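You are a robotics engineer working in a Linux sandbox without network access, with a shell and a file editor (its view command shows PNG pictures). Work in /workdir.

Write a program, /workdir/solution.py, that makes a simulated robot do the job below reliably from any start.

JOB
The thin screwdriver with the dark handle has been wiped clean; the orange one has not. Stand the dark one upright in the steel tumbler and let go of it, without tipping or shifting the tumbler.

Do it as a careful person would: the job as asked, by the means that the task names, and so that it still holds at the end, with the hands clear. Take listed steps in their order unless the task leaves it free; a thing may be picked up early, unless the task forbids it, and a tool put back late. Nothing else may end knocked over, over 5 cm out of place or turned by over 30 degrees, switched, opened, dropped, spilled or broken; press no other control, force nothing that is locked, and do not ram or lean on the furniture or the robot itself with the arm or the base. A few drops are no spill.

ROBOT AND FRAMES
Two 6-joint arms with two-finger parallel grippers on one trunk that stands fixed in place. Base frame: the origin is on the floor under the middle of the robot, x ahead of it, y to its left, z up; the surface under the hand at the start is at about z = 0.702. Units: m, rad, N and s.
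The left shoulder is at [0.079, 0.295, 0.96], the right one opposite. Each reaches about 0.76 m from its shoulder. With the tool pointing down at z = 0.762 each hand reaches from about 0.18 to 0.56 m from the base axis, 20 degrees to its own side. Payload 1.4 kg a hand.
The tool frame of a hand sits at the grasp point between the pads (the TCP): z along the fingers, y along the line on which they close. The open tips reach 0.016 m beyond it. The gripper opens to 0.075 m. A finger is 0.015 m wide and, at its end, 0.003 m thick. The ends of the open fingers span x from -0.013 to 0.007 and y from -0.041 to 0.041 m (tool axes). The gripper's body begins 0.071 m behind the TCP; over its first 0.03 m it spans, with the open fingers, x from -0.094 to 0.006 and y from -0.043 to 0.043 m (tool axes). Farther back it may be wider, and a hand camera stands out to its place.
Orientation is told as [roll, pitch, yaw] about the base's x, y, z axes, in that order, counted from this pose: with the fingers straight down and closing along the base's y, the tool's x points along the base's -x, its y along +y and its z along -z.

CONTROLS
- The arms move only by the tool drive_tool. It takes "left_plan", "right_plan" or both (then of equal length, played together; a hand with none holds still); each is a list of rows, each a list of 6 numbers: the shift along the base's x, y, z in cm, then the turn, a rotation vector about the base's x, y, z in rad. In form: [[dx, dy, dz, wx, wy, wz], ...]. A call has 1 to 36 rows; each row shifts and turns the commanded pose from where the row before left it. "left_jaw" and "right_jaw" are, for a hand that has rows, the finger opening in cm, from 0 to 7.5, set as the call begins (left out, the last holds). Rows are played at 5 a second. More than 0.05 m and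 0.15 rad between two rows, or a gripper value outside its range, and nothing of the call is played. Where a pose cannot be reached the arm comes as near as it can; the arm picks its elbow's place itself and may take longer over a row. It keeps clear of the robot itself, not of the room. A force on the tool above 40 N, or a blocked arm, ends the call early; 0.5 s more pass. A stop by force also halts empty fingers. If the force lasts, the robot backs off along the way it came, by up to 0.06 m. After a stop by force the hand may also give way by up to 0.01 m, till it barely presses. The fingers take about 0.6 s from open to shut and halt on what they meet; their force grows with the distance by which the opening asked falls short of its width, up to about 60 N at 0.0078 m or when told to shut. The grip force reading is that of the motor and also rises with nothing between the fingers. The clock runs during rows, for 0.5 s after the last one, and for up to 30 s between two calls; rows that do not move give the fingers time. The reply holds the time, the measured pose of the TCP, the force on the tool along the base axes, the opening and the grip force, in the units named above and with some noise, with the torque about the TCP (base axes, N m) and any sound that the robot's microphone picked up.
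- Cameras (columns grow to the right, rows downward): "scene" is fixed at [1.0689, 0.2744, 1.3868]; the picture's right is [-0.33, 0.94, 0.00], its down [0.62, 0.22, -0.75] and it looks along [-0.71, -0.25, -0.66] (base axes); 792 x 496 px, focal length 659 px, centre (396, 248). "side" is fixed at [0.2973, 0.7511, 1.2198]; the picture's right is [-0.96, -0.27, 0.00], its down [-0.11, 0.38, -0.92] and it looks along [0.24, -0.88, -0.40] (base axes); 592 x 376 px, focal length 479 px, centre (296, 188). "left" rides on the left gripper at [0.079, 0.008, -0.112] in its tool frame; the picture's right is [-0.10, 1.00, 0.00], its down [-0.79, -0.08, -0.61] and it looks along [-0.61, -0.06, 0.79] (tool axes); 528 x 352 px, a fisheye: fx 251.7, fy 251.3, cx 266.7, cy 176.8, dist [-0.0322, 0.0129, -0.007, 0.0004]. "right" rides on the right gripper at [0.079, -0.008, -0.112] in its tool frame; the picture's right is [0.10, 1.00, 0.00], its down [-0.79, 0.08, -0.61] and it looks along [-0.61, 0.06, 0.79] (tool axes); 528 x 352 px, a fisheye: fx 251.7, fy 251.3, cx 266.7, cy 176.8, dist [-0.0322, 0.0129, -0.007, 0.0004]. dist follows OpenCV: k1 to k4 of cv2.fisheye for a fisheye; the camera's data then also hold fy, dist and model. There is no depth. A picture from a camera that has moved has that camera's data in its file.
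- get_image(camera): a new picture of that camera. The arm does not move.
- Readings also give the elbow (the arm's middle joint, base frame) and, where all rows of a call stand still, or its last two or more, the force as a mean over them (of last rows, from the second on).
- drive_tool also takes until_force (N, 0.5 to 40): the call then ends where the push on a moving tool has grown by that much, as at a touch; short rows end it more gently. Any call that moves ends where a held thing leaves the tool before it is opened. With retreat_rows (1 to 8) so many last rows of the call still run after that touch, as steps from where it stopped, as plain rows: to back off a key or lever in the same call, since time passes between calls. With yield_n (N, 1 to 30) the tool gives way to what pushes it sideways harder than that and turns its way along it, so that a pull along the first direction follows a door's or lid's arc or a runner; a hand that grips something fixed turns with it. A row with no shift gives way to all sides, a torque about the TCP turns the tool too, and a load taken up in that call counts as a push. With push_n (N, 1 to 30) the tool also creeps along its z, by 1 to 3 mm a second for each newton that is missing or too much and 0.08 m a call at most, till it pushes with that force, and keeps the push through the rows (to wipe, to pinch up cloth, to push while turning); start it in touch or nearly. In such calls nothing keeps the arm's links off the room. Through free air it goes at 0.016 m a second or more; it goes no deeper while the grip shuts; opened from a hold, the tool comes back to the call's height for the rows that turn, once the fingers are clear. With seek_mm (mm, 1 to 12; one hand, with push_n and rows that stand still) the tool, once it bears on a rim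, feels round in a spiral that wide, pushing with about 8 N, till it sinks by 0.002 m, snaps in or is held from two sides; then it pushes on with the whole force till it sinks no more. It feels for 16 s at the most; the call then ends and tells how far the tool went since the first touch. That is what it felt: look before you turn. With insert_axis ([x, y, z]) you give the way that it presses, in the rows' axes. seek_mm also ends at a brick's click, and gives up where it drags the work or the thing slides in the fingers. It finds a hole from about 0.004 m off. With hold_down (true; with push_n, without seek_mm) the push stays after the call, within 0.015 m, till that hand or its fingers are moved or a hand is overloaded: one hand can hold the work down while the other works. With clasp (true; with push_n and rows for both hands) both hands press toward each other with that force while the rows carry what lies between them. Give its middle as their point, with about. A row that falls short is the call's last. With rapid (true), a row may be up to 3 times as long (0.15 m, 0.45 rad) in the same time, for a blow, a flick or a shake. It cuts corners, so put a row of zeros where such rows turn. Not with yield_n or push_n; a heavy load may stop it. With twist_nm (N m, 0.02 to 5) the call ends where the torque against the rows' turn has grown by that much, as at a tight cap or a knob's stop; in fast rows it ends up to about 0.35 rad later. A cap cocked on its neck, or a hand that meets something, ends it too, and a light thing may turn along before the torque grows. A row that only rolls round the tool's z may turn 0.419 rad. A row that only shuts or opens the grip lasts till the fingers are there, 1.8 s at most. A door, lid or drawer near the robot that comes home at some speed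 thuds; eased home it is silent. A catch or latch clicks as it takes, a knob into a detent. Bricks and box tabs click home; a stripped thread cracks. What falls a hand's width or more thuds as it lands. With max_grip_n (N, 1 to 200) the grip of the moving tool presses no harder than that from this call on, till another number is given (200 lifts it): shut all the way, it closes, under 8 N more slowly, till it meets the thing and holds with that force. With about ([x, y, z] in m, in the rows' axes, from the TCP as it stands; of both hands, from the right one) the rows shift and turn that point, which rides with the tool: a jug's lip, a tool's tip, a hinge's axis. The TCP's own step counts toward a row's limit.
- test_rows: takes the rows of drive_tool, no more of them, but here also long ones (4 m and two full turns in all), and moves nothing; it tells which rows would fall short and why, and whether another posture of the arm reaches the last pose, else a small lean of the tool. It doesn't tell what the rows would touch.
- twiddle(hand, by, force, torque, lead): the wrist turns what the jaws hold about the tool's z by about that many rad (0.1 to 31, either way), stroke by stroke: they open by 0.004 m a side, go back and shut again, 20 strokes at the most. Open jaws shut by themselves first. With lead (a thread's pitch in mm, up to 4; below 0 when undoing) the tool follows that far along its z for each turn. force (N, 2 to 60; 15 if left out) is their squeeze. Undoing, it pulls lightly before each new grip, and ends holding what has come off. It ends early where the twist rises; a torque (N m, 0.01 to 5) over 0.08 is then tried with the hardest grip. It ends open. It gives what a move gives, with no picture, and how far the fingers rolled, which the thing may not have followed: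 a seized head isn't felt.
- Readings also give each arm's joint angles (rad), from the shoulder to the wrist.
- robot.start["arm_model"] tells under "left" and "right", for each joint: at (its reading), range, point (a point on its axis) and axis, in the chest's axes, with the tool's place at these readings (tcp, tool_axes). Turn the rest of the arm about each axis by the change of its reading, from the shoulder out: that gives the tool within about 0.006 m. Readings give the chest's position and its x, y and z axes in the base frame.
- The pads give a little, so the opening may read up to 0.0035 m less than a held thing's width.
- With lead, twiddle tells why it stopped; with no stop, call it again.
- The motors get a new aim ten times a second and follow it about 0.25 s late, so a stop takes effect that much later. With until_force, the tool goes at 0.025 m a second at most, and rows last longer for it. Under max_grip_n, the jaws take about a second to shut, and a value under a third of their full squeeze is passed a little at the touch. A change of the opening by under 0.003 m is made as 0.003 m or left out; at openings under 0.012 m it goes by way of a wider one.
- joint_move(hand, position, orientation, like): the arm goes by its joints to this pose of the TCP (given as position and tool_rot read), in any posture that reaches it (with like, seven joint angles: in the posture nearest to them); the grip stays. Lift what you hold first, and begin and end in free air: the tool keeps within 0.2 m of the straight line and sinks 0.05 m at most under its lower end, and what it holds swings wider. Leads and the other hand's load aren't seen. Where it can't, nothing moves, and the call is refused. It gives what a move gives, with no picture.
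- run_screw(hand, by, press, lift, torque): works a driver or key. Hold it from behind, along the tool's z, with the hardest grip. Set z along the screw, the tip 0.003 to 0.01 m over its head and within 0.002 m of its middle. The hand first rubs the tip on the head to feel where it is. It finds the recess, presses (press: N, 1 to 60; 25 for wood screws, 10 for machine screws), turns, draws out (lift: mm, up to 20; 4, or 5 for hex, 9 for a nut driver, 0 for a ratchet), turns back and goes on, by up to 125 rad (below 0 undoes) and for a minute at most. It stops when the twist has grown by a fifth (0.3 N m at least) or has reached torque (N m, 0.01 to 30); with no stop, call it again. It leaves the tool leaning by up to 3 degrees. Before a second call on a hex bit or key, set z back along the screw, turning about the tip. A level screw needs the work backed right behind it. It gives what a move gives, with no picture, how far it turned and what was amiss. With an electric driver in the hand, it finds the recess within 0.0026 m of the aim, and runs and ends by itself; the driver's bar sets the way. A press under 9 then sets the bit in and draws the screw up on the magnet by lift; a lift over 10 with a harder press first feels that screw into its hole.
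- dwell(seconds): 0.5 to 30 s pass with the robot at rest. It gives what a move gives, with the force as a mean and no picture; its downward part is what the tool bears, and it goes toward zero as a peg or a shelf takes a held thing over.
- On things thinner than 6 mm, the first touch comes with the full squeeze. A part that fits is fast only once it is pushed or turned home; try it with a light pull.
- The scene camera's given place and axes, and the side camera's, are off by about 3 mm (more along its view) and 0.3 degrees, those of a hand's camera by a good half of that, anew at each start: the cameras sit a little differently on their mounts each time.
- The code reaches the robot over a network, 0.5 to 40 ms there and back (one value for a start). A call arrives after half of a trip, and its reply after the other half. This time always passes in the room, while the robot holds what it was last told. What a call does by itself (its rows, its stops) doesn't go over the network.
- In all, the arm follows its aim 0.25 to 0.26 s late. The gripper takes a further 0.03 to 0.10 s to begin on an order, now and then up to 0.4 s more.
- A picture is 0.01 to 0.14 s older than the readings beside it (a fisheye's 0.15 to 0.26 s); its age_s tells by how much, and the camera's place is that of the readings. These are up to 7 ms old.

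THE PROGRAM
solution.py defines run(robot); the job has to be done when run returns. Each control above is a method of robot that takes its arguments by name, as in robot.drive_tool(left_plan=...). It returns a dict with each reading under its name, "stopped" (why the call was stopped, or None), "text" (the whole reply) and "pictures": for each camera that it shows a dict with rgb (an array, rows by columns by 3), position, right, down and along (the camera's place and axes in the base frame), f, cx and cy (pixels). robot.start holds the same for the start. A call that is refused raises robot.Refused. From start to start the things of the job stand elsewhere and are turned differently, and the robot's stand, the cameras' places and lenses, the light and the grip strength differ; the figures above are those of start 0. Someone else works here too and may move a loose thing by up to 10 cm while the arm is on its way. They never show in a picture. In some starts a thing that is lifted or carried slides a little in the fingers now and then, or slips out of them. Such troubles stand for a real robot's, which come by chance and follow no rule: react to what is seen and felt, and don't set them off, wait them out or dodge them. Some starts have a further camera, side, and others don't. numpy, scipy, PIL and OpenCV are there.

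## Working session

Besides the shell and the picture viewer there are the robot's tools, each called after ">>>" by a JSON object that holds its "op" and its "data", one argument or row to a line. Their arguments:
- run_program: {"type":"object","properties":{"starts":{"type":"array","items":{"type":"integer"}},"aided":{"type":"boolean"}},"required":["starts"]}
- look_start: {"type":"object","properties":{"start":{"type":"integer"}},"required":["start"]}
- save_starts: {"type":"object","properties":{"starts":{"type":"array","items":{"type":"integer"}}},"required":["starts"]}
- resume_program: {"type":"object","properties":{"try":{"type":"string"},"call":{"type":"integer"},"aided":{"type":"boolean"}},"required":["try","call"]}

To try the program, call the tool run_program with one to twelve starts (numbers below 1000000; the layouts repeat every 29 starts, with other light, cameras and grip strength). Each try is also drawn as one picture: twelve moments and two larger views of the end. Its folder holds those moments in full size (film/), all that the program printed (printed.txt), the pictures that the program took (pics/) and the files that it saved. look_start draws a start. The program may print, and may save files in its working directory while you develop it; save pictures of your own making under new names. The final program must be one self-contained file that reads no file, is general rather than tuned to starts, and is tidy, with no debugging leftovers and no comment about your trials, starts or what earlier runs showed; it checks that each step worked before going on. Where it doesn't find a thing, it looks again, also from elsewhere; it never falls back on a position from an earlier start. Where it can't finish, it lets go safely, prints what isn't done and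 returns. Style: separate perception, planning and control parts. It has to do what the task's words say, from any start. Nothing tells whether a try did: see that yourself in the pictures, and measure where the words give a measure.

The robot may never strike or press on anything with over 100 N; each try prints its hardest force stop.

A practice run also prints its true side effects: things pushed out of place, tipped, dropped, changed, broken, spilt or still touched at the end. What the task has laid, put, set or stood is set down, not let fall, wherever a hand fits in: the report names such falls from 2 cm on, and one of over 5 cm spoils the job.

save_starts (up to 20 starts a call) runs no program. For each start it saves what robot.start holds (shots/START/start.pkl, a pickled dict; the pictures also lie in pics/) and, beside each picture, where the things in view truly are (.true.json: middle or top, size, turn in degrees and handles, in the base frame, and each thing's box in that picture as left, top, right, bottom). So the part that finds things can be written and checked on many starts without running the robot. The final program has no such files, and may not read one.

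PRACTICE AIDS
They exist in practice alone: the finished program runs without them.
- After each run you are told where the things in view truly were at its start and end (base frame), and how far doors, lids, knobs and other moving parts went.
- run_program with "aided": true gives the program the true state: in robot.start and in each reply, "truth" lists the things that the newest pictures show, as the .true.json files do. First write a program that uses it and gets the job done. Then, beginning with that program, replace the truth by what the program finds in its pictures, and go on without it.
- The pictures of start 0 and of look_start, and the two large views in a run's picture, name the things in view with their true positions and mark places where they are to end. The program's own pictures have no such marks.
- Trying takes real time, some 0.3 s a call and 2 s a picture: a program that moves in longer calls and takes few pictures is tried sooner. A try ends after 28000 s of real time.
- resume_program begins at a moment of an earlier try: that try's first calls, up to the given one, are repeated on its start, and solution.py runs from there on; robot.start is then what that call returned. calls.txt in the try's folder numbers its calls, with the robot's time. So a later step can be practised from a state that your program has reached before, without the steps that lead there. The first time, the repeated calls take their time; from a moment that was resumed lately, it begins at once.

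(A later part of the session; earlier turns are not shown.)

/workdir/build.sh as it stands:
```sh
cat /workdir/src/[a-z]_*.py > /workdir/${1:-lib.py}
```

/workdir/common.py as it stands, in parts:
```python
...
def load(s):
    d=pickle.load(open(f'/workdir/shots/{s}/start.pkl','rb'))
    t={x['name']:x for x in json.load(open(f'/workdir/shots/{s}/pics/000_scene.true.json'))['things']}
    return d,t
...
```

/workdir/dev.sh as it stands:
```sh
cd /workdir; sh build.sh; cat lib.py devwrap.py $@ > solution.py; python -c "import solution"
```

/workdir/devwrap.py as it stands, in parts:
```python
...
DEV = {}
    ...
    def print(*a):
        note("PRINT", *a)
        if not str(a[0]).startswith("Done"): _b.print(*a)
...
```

```bash
cd /workdir
grep -v step runs/013_start3002/notes.txt | cut -c1-170; tail -25 runs/013_start3001/notes.txt
```

```text
#0    look left (array([-1.4,  4.1, -1.3]), array([-0.1,  0.4,  2.1]))
#0    look right (array([-0.1,  1.9,  1.1]), array([ 0.7,  1.9, -0.5]))
#0 == locate
#0    tumbler [ 0.603 -0.056  0.802] 0.89 792
#0    tumbler [ 0.603 -0.055  0.802] 0.38 592
#0    tumbler [ 0.596 -0.054  0.802] 0.32 hand
#0    tumbler [ 0.21  -0.52   0.802] 0.23 hand
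#0    orange 4 [[0.44, -0.033], [0.439, -0.04], [0.438, -0.03], [0.443, -0.031]]
#0    driver [ 0.406 -0.265  0.709] -164.2 0.91 792
#0    driver [ 0.396 -0.266  0.709] -165.0 0.71 592
#0    driver [ 0.407 -0.265  0.709] -164.2 0.80 hand
#0    driver [ 0.407 -0.264  0.709] -165.0 0.82 hand
#0 == pick_up
#0 pick ('right', np.float64(2.43), 'lean 10', False)
#6    look right (array([ 2.3, -1.4,  1.4]), array([ 0.1,  0.2, -0.1]))
#8    tumbler [ 0.603 -0.056  0.802] 0.89 792
#8    tumbler [ 0.598 -0.235  0.802] 0.25 592
#8    tumbler [ 0.603 -0.055  0.802] 0.32 hand
#8    orange 3 [[0.44, -0.033], [0.438, -0.041], [0.442, -0.037]]
#8    driver [ 0.408 -0.264  0.709] -165.0 0.96 hand
#12    look right (array([-0.2,  1.9,  2. ]), array([ 0.3, -0.3,  0.6]))
#14    tumbler [ 0.603 -0.056  0.802] 0.89 792
#14    tumbler [ 0.736 -0.158  0.802] 0.20 592
#14    tumbler [ 0.562 -0.179  0.802] 0.15 hand
#14    orange 3 [[0.44, -0.033], [0.438, -0.041], [0.441, -0.037]]
#14    driver [ 0.407 -0.265  0.709] -164.2 0.96 hand
#22 touch [ 1.  -0.1  5.8]
#23    look right (array([-0.7,  0.1,  0.8]), array([-0.1,  0.1, -0.2]))
#24 width 0.0136
#27 == stand_in_tumbler
#28    look right (array([ 0.2,  0.3, -1.9]), array([ 0.1,  0.1, -0. ]))
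#30    tumbler [ 0.603 -0.056  0.802] 0.89 792
#30    tumbler [ 0.736 -0.158  0.802] 0.21 592
#30    orange 2 [[0.44, -0.033], [0.439, -0.041]]
#30 held lean 10.4 -> 10.4 pinch 22.9 -> 23.9 y 2.5
#33    look right (array([-2.7, -5.3, -3. ]), array([-0.5,  0.5, -0.2]))
#33    tumbler [ 0.603 -0.056  0.802] 0.66 hand
#35    tumbler [ 0.603 -0.056  0.802] 0.89 792
#35    tumbler [ 0.603 -0.055  0.802] 0.32 592
#35    orange 2 [[0.441, -0.033], [0.438, -0.041]]
#35 held lean 10.4 -> 10.4 pinch 23.9 -> 23.9 y 2.5
#41    tumbler [ 0.603 -0.056  0.802] 0.88 792
#41    tumbler [ 0.603 -0.055  0.802] 0.39 592
#41    orange 2 [[0.441, -0.033], [0.438, -0.042]]
#41 held lean 10.4 -> 10.4 pinch 23.9 -> 23.9 y 2.5
#41 == set_in
#47 rim [ 5.7 -1.   0.3] 0.32 tip 18.1 z 25.5 axis@rim 28.2
#56 touch [ 1.6  1.3 -0.2]
#59 unloaded [-0.   0.4  0.1] rose 0.3
#60 rim [0.1 2.5 1. ] 0.39 tip 9.8 z -1.0 axis@rim 24.9
#70 == seen_standing
#74    look right (array([-2. ,  2.8,  0.9]), array([ 0. , -0. ,  0.3]))
#74    tumbler [ 0.603 -0.056  0.802] 0.70 hand
#78 rim [ 4.9  1.3 -4.1] 0.38 
#78 rim [-0.2 -1.1 -3.9] 0.36 
#78 rim [-0.1  1.2  2.3] 0.20 
#78 stands True
#78 PRINT Done: the dark screwdriver stands in the tumbler.
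#99       step h99.2 drop 20.0 sank 12.6
#100       step h80.9 drop 20.0 sank 18.3
#101       step h60.2 drop 20.0 sank 20.7
#102       step h40.7 drop 20.0 sank 19.5
#103       step h27.9 drop 11.7 sank 12.8
#104 rim [0.4 1.6 1. ] 0.40 tip 12.4 z 26.9 axis@rim 23.0
#105       step h16.8 drop 10.5 sank 10.1
#106       step h9.8 drop 5.4 sank 7.0
#107       step h6.7 drop 3.0 sank 3.2
#108       step h2.2 drop 3.0 sank 4.5
#109       step h-0.5 drop 3.0 sank 2.7
#110       step h-1.5 drop 3.0 sank 0.9
#111       step h-2.9 drop 3.0 sank 1.4
#112       step h-2.5 drop 3.0 sank -0.4
#113 touch [ 1.2 -0.2 -2.9]
#117 unloaded [ 1.3 -0.2 -0.5] rose 2.5
#118 rim [0.3 1.  2.3] 0.41 tip 11.0 z -2.5 axis@rim 26.7
#128 == seen_standing
#132    look left (array([-2.1, -3. ,  1.6]), array([ 0.1, -0.2, -0.4]))
#132    tumbler [0.723 0.039 0.802] 0.57 hand
#136 rim [-1.8  0.8 -0.3] 0.46 
#136 rim [-4.6 -3.9 -8. ] 0.49 
#136 rim [-3.   0.2  1.7] 0.43 
#136 stands True
#136 PRINT Done: the dark screwdriver stands in the tumbler.
```

View /workdir/runs/013_start3001/film.png

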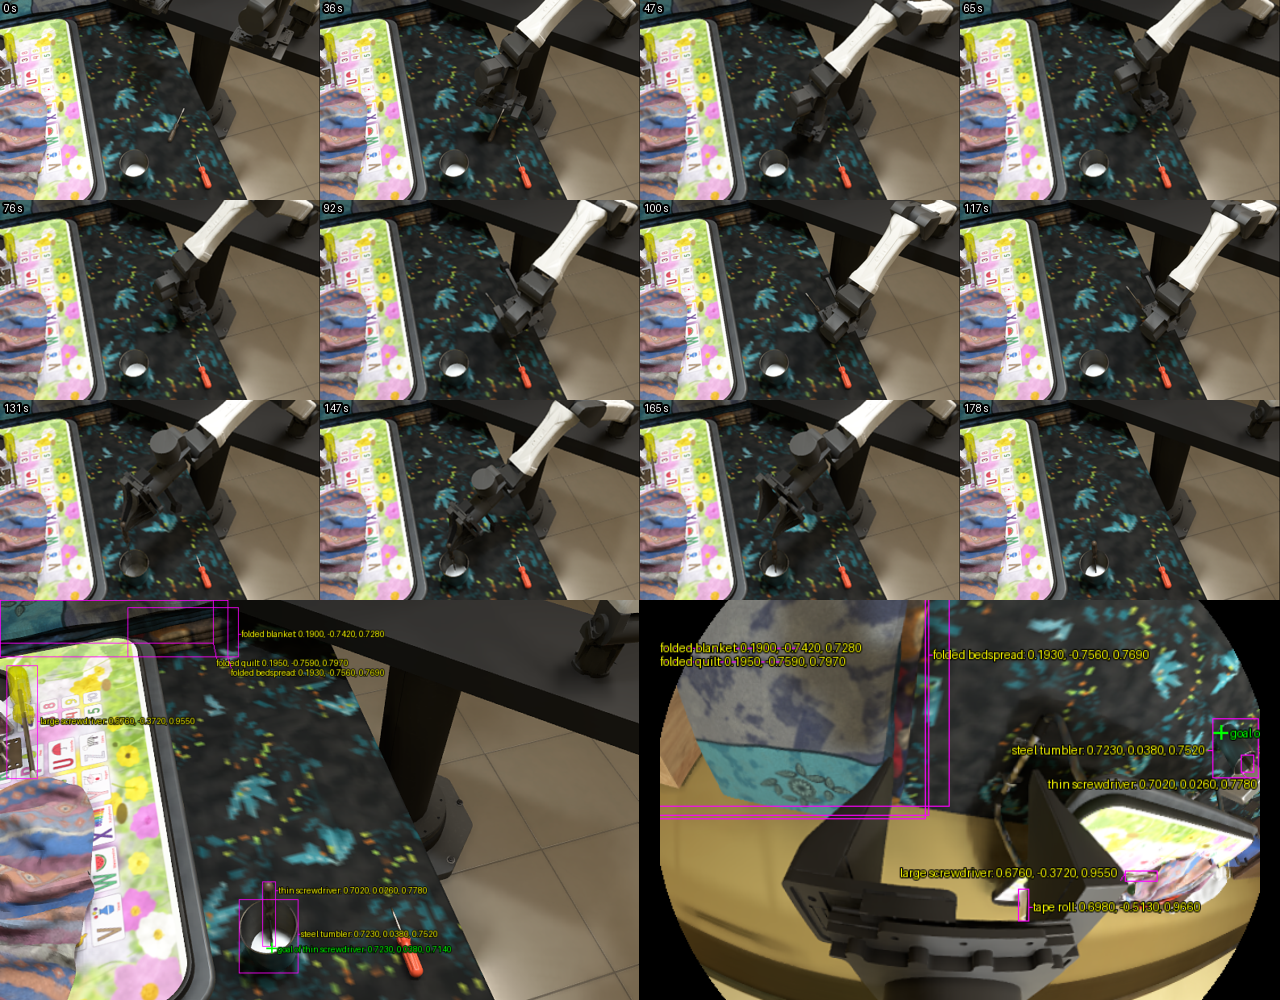

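>>> {"op": "run_program", "data": {
  "starts": [3003,3004,3005,3006,3007,3008,3009,3010,3011,3012,3013,3014],
  "aided": true
}}

```text
start 3003: the program ran to its end; ended at 115 s after 76 calls; force stops 0; side effects: none; picture: runs/014_start3003/film.png
truly, at the start (base frame, m): thin screwdriver middle [0.411, -0.018, 0.709], turned -88.0 degrees; steel tumbler middle [0.753, 0.074, 0.752], turned 104.0 degrees; short screwdriver middle [0.608, 0.127, 0.711], turned -135.0 degrees
truly, at the end (base frame, m): thin screwdriver middle [0.752, 0.099, 0.778], turned -47.0 degrees; steel tumbler middle [0.753, 0.074, 0.752], turned 104.0 degrees; folded quilt middle [0.23, -0.794, 0.797], its own corners [[-0.085, -0.76, 0.789], [-0.084, -0.763, 0.805], [0.261, -1.109, 0.801], [0.261, -1.109, 0.789]], 50% lying open; large screwdriver middle [0.711, -0.407, 0.955], turned 51.0 degrees; folded bedspread middle [0.229, -0.792, 0.769], turned -135.0 degrees; folded blanket middle [0.226, -0.777, 0.728], turned -135.0 degrees

start 3004: the program ran to its end; ended at 124 s after 78 calls; force stops 0; side effects: none; picture: runs/014_start3004/film.png
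truly, at the start (base frame, m): thin screwdriver middle [0.51, -0.208, 0.709], turned -62.0 degrees; steel tumbler middle [0.571, -0.124, 0.752], turned -68.0 degrees; short screwdriver middle [0.558, 0.077, 0.711], turned -135.0 degrees; large screwdriver middle [0.747, -0.372, 0.955], turned 51.0 degrees
truly, at the end (base frame, m): thin screwdriver middle [0.563, -0.146, 0.778], turned 70.0 degrees; steel tumbler middle [0.571, -0.124, 0.752], turned -68.0 degrees; folded quilt middle [0.265, -0.759, 0.797], its own corners [[-0.05, -0.725, 0.789], [-0.048, -0.727, 0.805], [0.296, -1.074, 0.801], [0.296, -1.074, 0.789]], 50% lying open; folded bedspread middle [0.264, -0.756, 0.769], turned -135.0 degrees; folded blanket middle [0.261, -0.742, 0.728], turned -135.0 degrees

start 3005: the program ran to its end; ended at 119 s after 78 calls; force stops 0; side effects: none; picture: runs/014_start3005/film.png
truly, at the start (base frame, m): thin screwdriver middle [0.292, -0.167, 0.709], turned -177.0 degrees; steel tumbler middle [0.549, -0.114, 0.752], turned -120.0 degrees; short screwdriver middle [0.493, 0.012, 0.711], turned -135.0 degrees; large screwdriver middle [0.747, -0.372, 0.955], turned 51.0 degrees
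truly, at the end (base frame, m): thin screwdriver middle [0.536, -0.092, 0.78], turned -49.0 degrees; steel tumbler middle [0.549, -0.114, 0.752], turned -120.0 degrees; folded quilt middle [0.266, -0.759, 0.797], its own corners [[-0.049, -0.725, 0.789], [-0.048, -0.727, 0.805], [0.296, -1.074, 0.801], [0.296, -1.074, 0.789]], 50% lying open; folded bedspread middle [0.264, -0.756, 0.769], turned -135.0 degrees; folded blanket middle [0.261, -0.742, 0.728], turned -135.0 degrees; large screwdriver middle [0.747, -0.372, 0.955], turned 51.0 degrees

start 3006: the program ran to its end; ended at 124 s after 83 calls; force stops 0; side effects: none; picture: runs/014_start3006/film.png
truly, at the start (base frame, m): thin screwdriver middle [0.515, -0.104, 0.709], turned -101.0 degrees; steel tumbler middle [0.744, -0.031, 0.752], turned 8.0 degrees
truly, at the end (base frame, m): thin screwdriver middle [0.742, -0.006, 0.78], turned -91.0 degrees; steel tumbler middle [0.744, -0.031, 0.752], turned 8.0 degrees

start 3007: the program ran to its end; ended at 184 s after 133 calls; force stops 0; side effects: none; picture: runs/014_start3007/film.png
truly, at the start (base frame, m): thin screwdriver middle [0.435, -0.197, 0.709], turned 108.0 degrees; steel tumbler middle [0.647, 0.04, 0.752], turned -68.0 degrees; short screwdriver middle [0.518, 0.038, 0.711], turned -135.0 degrees
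truly, at the end (base frame, m): thin screwdriver middle [0.642, 0.015, 0.78], turned 83.0 degrees; steel tumbler middle [0.647, 0.04, 0.752], turned -68.0 degrees; large screwdriver middle [0.711, -0.407, 0.955], turned 51.0 degrees; folded quilt middle [0.23, -0.794, 0.797], its own corners [[-0.085, -0.76, 0.789], [-0.083, -0.763, 0.805], [0.261, -1.109, 0.801], [0.261, -1.109, 0.789]], 50% lying open; folded bedspread middle [0.229, -0.792, 0.769], turned -135.0 degrees

start 3008: the program ran to its end; ended at 132 s after 87 calls; force stops 0; side effects: none; picture: runs/014_start3008/film.png
truly, at the start (base frame, m): thin screwdriver middle [0.495, -0.056, 0.709], turned 95.0 degrees; steel tumbler middle [0.734, 0.081, 0.752], turned 154.0 degrees; short screwdriver middle [0.552, 0.238, 0.711], turned -135.0 degrees
truly, at the end (base frame, m): thin screwdriver middle [0.73, 0.103, 0.778], turned -54.0 degrees; steel tumbler middle [0.734, 0.081, 0.752], turned 154.0 degrees; folded quilt middle [0.266, -0.688, 0.797], its own corners [[-0.049, -0.654, 0.789], [-0.048, -0.657, 0.805], [0.296, -1.003, 0.801], [0.296, -1.003, 0.789]], 50% lying open; folded bedspread middle [0.264, -0.686, 0.769], turned -135.0 degrees; folded blanket middle [0.261, -0.671, 0.728], turned -135.0 degrees

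start 3009: the program ran to its end; ended at 118 s after 78 calls; force stops 0; side effects: none; picture: runs/014_start3009/film.png
truly, at the start (base frame, m): thin screwdriver middle [0.417, -0.082, 0.709], turned 114.0 degrees; steel tumbler middle [0.605, -0.168, 0.752], turned -53.0 degrees; large screwdriver middle [0.711, -0.407, 0.955], turned 51.0 degrees; short screwdriver middle [0.503, 0.022, 0.711], turned -135.0 degrees
truly, at the end (base frame, m): thin screwdriver middle [0.584, -0.155, 0.779], turned -31.0 degrees; steel tumbler middle [0.605, -0.168, 0.752], turned -53.0 degrees; large screwdriver middle [0.711, -0.407, 0.955], turned 51.0 degrees; folded quilt middle [0.23, -0.794, 0.797], its own corners [[-0.085, -0.76, 0.789], [-0.084, -0.763, 0.805], [0.261, -1.109, 0.801], [0.261, -1.109, 0.789]], 50% lying open; folded bedspread middle [0.229, -0.792, 0.769], turned -135.0 degrees; folded blanket middle [0.226, -0.777, 0.728], turned -135.0 degrees

start 3010: the program ran to its end; ended at 187 s after 133 calls; force stops 0; side effects: none; picture: runs/014_start3010/film.png
truly, at the start (base frame, m): thin screwdriver middle [0.669, -0.095, 0.709], turned 49.0 degrees; steel tumbler middle [0.75, 0.082, 0.752], turned -172.0 degrees
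truly, at the end (base frame, m): thin screwdriver middle [0.73, 0.067, 0.778], turned 16.0 degrees; steel tumbler middle [0.75, 0.082, 0.752], turned -172.0 degrees; folded quilt middle [0.301, -0.723, 0.797], its own corners [[-0.014, -0.69, 0.789], [-0.013, -0.692, 0.805], [0.332, -1.038, 0.801], [0.331, -1.039, 0.789]], 50% lying open; folded bedspread middle [0.299, -0.721, 0.769], turned -135.0 degrees; folded blanket middle [0.296, -0.706, 0.728], turned -135.0 degrees

start 3011: the program ran to its end; ended at 121 s after 81 calls; force stops 0; side effects: none; picture: runs/014_start3011/film.png
truly, at the start (base frame, m): thin screwdriver middle [0.3, -0.224, 0.709], turned 176.0 degrees; steel tumbler middle [0.671, -0.176, 0.752], turned -129.0 degrees; short screwdriver middle [0.508, -0.044, 0.711], turned -135.0 degrees
truly, at the end (base frame, m): thin screwdriver middle [0.652, -0.159, 0.78], turned -41.0 degrees; steel tumbler middle [0.671, -0.176, 0.752], turned -129.0 degrees; folded quilt middle [0.266, -0.829, 0.797], its own corners [[-0.049, -0.796, 0.789], [-0.048, -0.798, 0.805], [0.296, -1.144, 0.801], [0.296, -1.145, 0.789]], 50% lying open; large screwdriver middle [0.747, -0.442, 0.955], turned 51.0 degrees

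start 3012: the program ran to its end; ended at 126 s after 84 calls; force stops 0; side effects: none; picture: runs/014_start3012/film.png
truly, at the start (base frame, m): thin screwdriver middle [0.476, 0.026, 0.709], turned 54.0 degrees; steel tumbler middle [0.701, 0.004, 0.752], turned 92.0 degrees; short screwdriver middle [0.573, 0.163, 0.711], turned -135.0 degrees; large screwdriver middle [0.676, -0.372, 0.955], turned 51.0 degrees
truly, at the end (base frame, m): thin screwdriver middle [0.68, -0.009, 0.779], turned 24.0 degrees; steel tumbler middle [0.701, 0.004, 0.752], turned 92.0 degrees; folded quilt middle [0.195, -0.759, 0.797], its own corners [[-0.12, -0.725, 0.789], [-0.119, -0.727, 0.805], [0.226, -1.074, 0.801], [0.225, -1.074, 0.789]], 50% lying open; large screwdriver middle [0.676, -0.372, 0.955], turned 51.0 degrees; folded bedspread middle [0.193, -0.756, 0.769], turned -135.0 degrees; folded blanket middle [0.19, -0.742, 0.728], turned -135.0 degrees

start 3013: the program ran to its end; ended at 211 s after 156 calls; force stops 0; side effects: none; picture: runs/014_start3013/film.png
truly, at the start (base frame, m): thin screwdriver middle [0.526, -0.03, 0.709], turned -20.0 degrees; steel tumbler middle [0.711, 0.114, 0.752], turned 68.0 degrees
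truly, at the end (base frame, m): thin screwdriver middle [0.693, 0.1, 0.779], turned 15.0 degrees; steel tumbler middle [0.711, 0.114, 0.752], turned 68.0 degrees; folded quilt middle [0.266, -0.759, 0.797], its own corners [[-0.049, -0.725, 0.789], [-0.048, -0.727, 0.805], [0.296, -1.074, 0.801], [0.296, -1.074, 0.789]], 50% lying open; folded bedspread middle [0.264, -0.756, 0.769], turned -135.0 degrees; folded blanket middle [0.261, -0.742, 0.728], turned -135.0 degrees; large screwdriver middle [0.747, -0.372, 0.955], turned 51.0 degrees
Setback: the chosen grip no longer suits the way things lie.

start 3014: the program ran to its end; ended at 124 s after 86 calls; force stops 0; side effects: none; picture: runs/014_start3014/film.png
truly, at the start (base frame, m): thin screwdriver middle [0.43, -0.037, 0.709], turned -58.0 degrees; steel tumbler middle [0.576, 0.047, 0.752], turned 128.0 degrees; short screwdriver middle [0.504, 0.094, 0.711], turned -135.0 degrees
truly, at the end (base frame, m): thin screwdriver middle [0.572, 0.024, 0.778], turned 75.0 degrees; steel tumbler middle [0.576, 0.047, 0.752], turned 128.0 degrees; large screwdriver middle [0.676, -0.372, 0.955], turned 51.0 degrees; folded quilt middle [0.195, -0.759, 0.797], its own corners [[-0.12, -0.725, 0.789], [-0.119, -0.727, 0.805], [0.225, -1.074, 0.801], [0.225, -1.074, 0.789]], 50% lying open; folded bedspread middle [0.193, -0.756, 0.769], turned -135.0 degrees; tape roll middle [0.698, -0.513, 0.966], turned -135.0 degrees; folded blanket middle [0.19, -0.742, 0.728], turned -135.0 degrees
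```

```bash
cd /workdir; cat > stat.py <<'E'
import sys,glob,re,pickle,numpy as np
for f in sorted(glob.glob(f'runs/{sys.argv[1]}/notes.txt')):
    t=open(f).read(); out=[f.split('/')[1][4:]]
    out.append('picks '+','.join(m[0][0]+m[1]+('T' if m[2]=='True' else '') for m in re.findall(r"pick \('(\w+)', .*?'lean (-?\d+)', (\w+)",t)))
    out.append('touch '+','.join(m.split()[-1] for m in re.findall(r"touch \[(.*?) *\]",t)))
    out.append('held '+','.join(f'{float(b)-float(a):.0f}/{float(d):.0f}' for a,b,c,d in re.findall(r"held lean (\S+) -> (\S+) pinch (\S+) -> (\S+)",t)))
    out.append('rose '+','.join(re.findall(r"rose (\S+)",t)))
    out.append('rim '+' '.join(f'{s}:{a}' for s,a in re.findall(r"rim \[.*?\] (\S+) tip .* axis@rim (\S+)",t)))
    out.append(' '.join(re.findall(r"stands (\w+)",t)))
    log=pickle.load(open(f.replace('notes.txt','log.pkl'),'rb'))[0]
    T=[{x['name']:x for x in r['truth']} for n,k,r in log if 'truth' in r]
    if T:
        s=[d['thin screwdriver'] for d in T if 'thin screwdriver' in d][-1]; u=[np.array(d['steel tumbler']['centre']) for d in T if 'steel tumbler' in d]
        off=np.linalg.norm((np.array(s['centre'])-u[-1])[:2])
        out.append('z %.4f off %.1f shift %.1f'%(s['centre'][2],1000*off,1000*np.linalg.norm(u[-1]-u[0])))
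    out+=re.findall(r"PRINT ((?:Setback|Not).*)",t)
    if 'FAILED' in t: out.append('lookfail %d'%t.count('FAILED'))
    print(' | '.join(out))
E
python stat.py '01[34]_*'; grep -vE "step|tumbler \[" runs/014_start3013/notes.txt | head -40 | cut -c1-190
```

```text
start3001 | picks l-20T,l20 | touch 0.7,-0.1,0.9,-2.9 | held 0/20,0/19,0/18 | rose 2.5 | rim 0.40:23.0 0.41:26.7 | True in | z 0.7780 off 24.2 shift 0.0
start3002 | picks r10 | touch 5.8,-0.2 | held 0/24,0/24,0/24 | rose 0.3 | rim 0.32:28.2 0.39:24.9 | True in | z 0.7790 off 24.8 shift 0.0
start3003 | picks l25 | touch 1.7,-0.8 | held 0/24,0/25,0/24 | rose 1.6 | rim 0.48:24.2 0.50:28.4 | True in | z 0.7780 off 25.0 shift 0.0
start3004 | picks r25 | touch 7.6,1. | held 0/20,-2/20,0/20 | rose 0.8 | rim 0.39:23.6 0.52:25.9 | True in | z 0.7780 off 23.4 shift 0.0
start3005 | picks r10 | touch 2.,-0.3 | held 0/26,0/26,0/26 | rose 4.1 | rim 0.34:22.6 0.44:28.0 | True in | z 0.7800 off 25.6 shift 0.0
start3006 | picks l20 | touch 4.,-1.1 | held 0/21,2/20,0/21 | rose 0.6 | rim 0.55:22.6 0.45:26.9 | True in | z 0.7800 off 25.1 shift 0.0
start3007 | picks r0T,r25 | touch 0.6,0.1,1.6,2.2 | held 0/23,0/24,2/23 | rose 0.9 | rim 0.37:22.6 0.50:27.1 | True in | z 0.7800 off 25.5 shift 0.0
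start3008 | picks r10 | touch 2.6,-0.5 | held 0/20,0/18,0/20 | rose 0.5 | rim 0.30:25.8 0.38:24.6 | True in | z 0.7780 off 22.4 shift 0.0
start3009 | picks r15 | touch 8.1,-0.5 | held 0/21,0/21,0/21 | rose 2.6 | rim 0.37:25.2 0.31:25.2 | True in | z 0.7790 off 24.7 shift 0.0
start3010 | picks r30T,l20 | touch 3.4,3.6,1.1,2. | held 0/21,0/22,0/22 | rose 2.2 | rim 0.44:18.7 0.41:22.2 | True in | z 0.7780 off 25.0 shift 0.0
start3011 | picks r20 | touch 5.,1.5 | held 0/21,2/22,-2/22 | rose 1.0 | rim 0.30:22.7 0.34:26.4 | True in | z 0.7800 off 25.5 shift 0.0
start3012 | picks l20 | touch -0.9,-0.5 | held -2/18,0/18,2/18 | rose 1.4 | rim 0.42:21.9 0.44:26.9 | True in | z 0.7790 off 24.7 shift 0.0
start3013 | picks r10T,l20T,l20 | touch 0.8,0.2,-0.2,0.2 | held -2/19,2/19,0/20 | rose 0.2 | rim 0.39:21.1 0.35:21.6 | True in | z 0.7790 off 22.8 shift 0.0 | Setback: the chosen grip no longer suits the way things lie.
start3014 | picks r20 | touch -0.3,0.9 | held 0/20,0/21,0/20 | rose 1.2 | rim 0.38:27.1 0.40:24.0 0.40:25.1 | True in | z 0.7780 off 23.3 shift 0.0
#0    look left (array([  5.4, -11.7,   0.6]), array([-0.2, -0.9,  1.1]))
#0    look right (array([ 3.3, -0.2,  0. ]), array([ 2.8, -3.6, -0.4]))
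#0 == locate
#0    orange 3 [[0.706, 0.217], [0.702, 0.215], [0.703, 0.217]]
#0    driver [ 0.525 -0.035  0.709] -19.2 0.96 792
#0    driver [0.649 0.342 0.709] 49.2 0.63 592
#0    driver [ 0.321 -0.503  0.709] -44.3 0.43 hand
#0    driver [ 0.529 -0.036  0.709] -20.0 0.86 hand
#0 == pick_up
#0 pick ('right', np.float64(3.57), 'lean 10', True)
#6    look right (array([-6.2, -3.3, -4.7]), array([-0.3, -0.1, -0.3]))
#8    orange 3 [[0.706, 0.217], [0.702, 0.215], [0.705, 0.219]]
#8    driver [ 0.529 -0.037  0.709] -20.0 0.83 hand
#16    look right (array([-12.1,  -5.4,  -0.6]), array([-0.1,  0.2,  0.3]))
#18    orange 3 [[0.705, 0.218], [0.702, 0.215], [0.707, 0.22]]
#18    driver [ 0.529 -0.036  0.709] -20.0 0.82 hand
#18 PRINT Setback: the chosen grip no longer suits the way things lie.
#18 == pick_up
#18 pick ('left', np.float64(3.66), 'lean 20', True)
#26    look left (array([-2.4,  5.2, -2.1]), array([ 0. , -0.1, -0. ]))
#28    orange 3 [[0.706, 0.217], [0.702, 0.215], [0.705, 0.218]]
#28    driver [ 0.529 -0.037  0.709] -20.7 0.89 hand
#33    look left (array([0.1, 0.4, 0.8]), array([ 0.1, -0.2, -0. ]))
#35    orange 3 [[0.705, 0.217], [0.702, 0.215], [0.707, 0.22]]
#35    driver [ 0.532 -0.038  0.709] -20.0 0.85 hand
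#43 touch [ 1.2 -0.3  0.8]
#44    look left (array([ 0.4, -1.1,  0.3]), array([-0.1, -0.1, -0. ]))
#45 width 0.014
#48 == lay_down
#50    orange 2 [[0.705, 0.217], [0.702, 0.215]]
#50 spot Lying(middle=array([0.49 , 0.   , 0.709]), yaw=np.float64(0.5235987755982988), score=0.0)
#53    look left (array([-0.9,  1.4, -1.8]), array([-0. ,  0.2,  0.1]))
#55    orange 2 [[0.706, 0.217], [0.702, 0.215]]
#65 touch [ 2.5 -0.9  0.2]
#76 == pick_up
#76 pick ('left', np.float64(0.02), 'lean 20', False)
#80    look left (array([-0.6, -0.4, -1.8]), array([ 0.4, -0.1,  0.3]))
#82    orange 2 [[0.705, 0.217], [0.702, 0.216]]
#82    driver [ 0.487 -0.005  0.709] 29.2 0.85 hand
#87    look left (array([ 0.3, -0.1,  0.2]), array([-0.1, -0.1,  0. ]))
```

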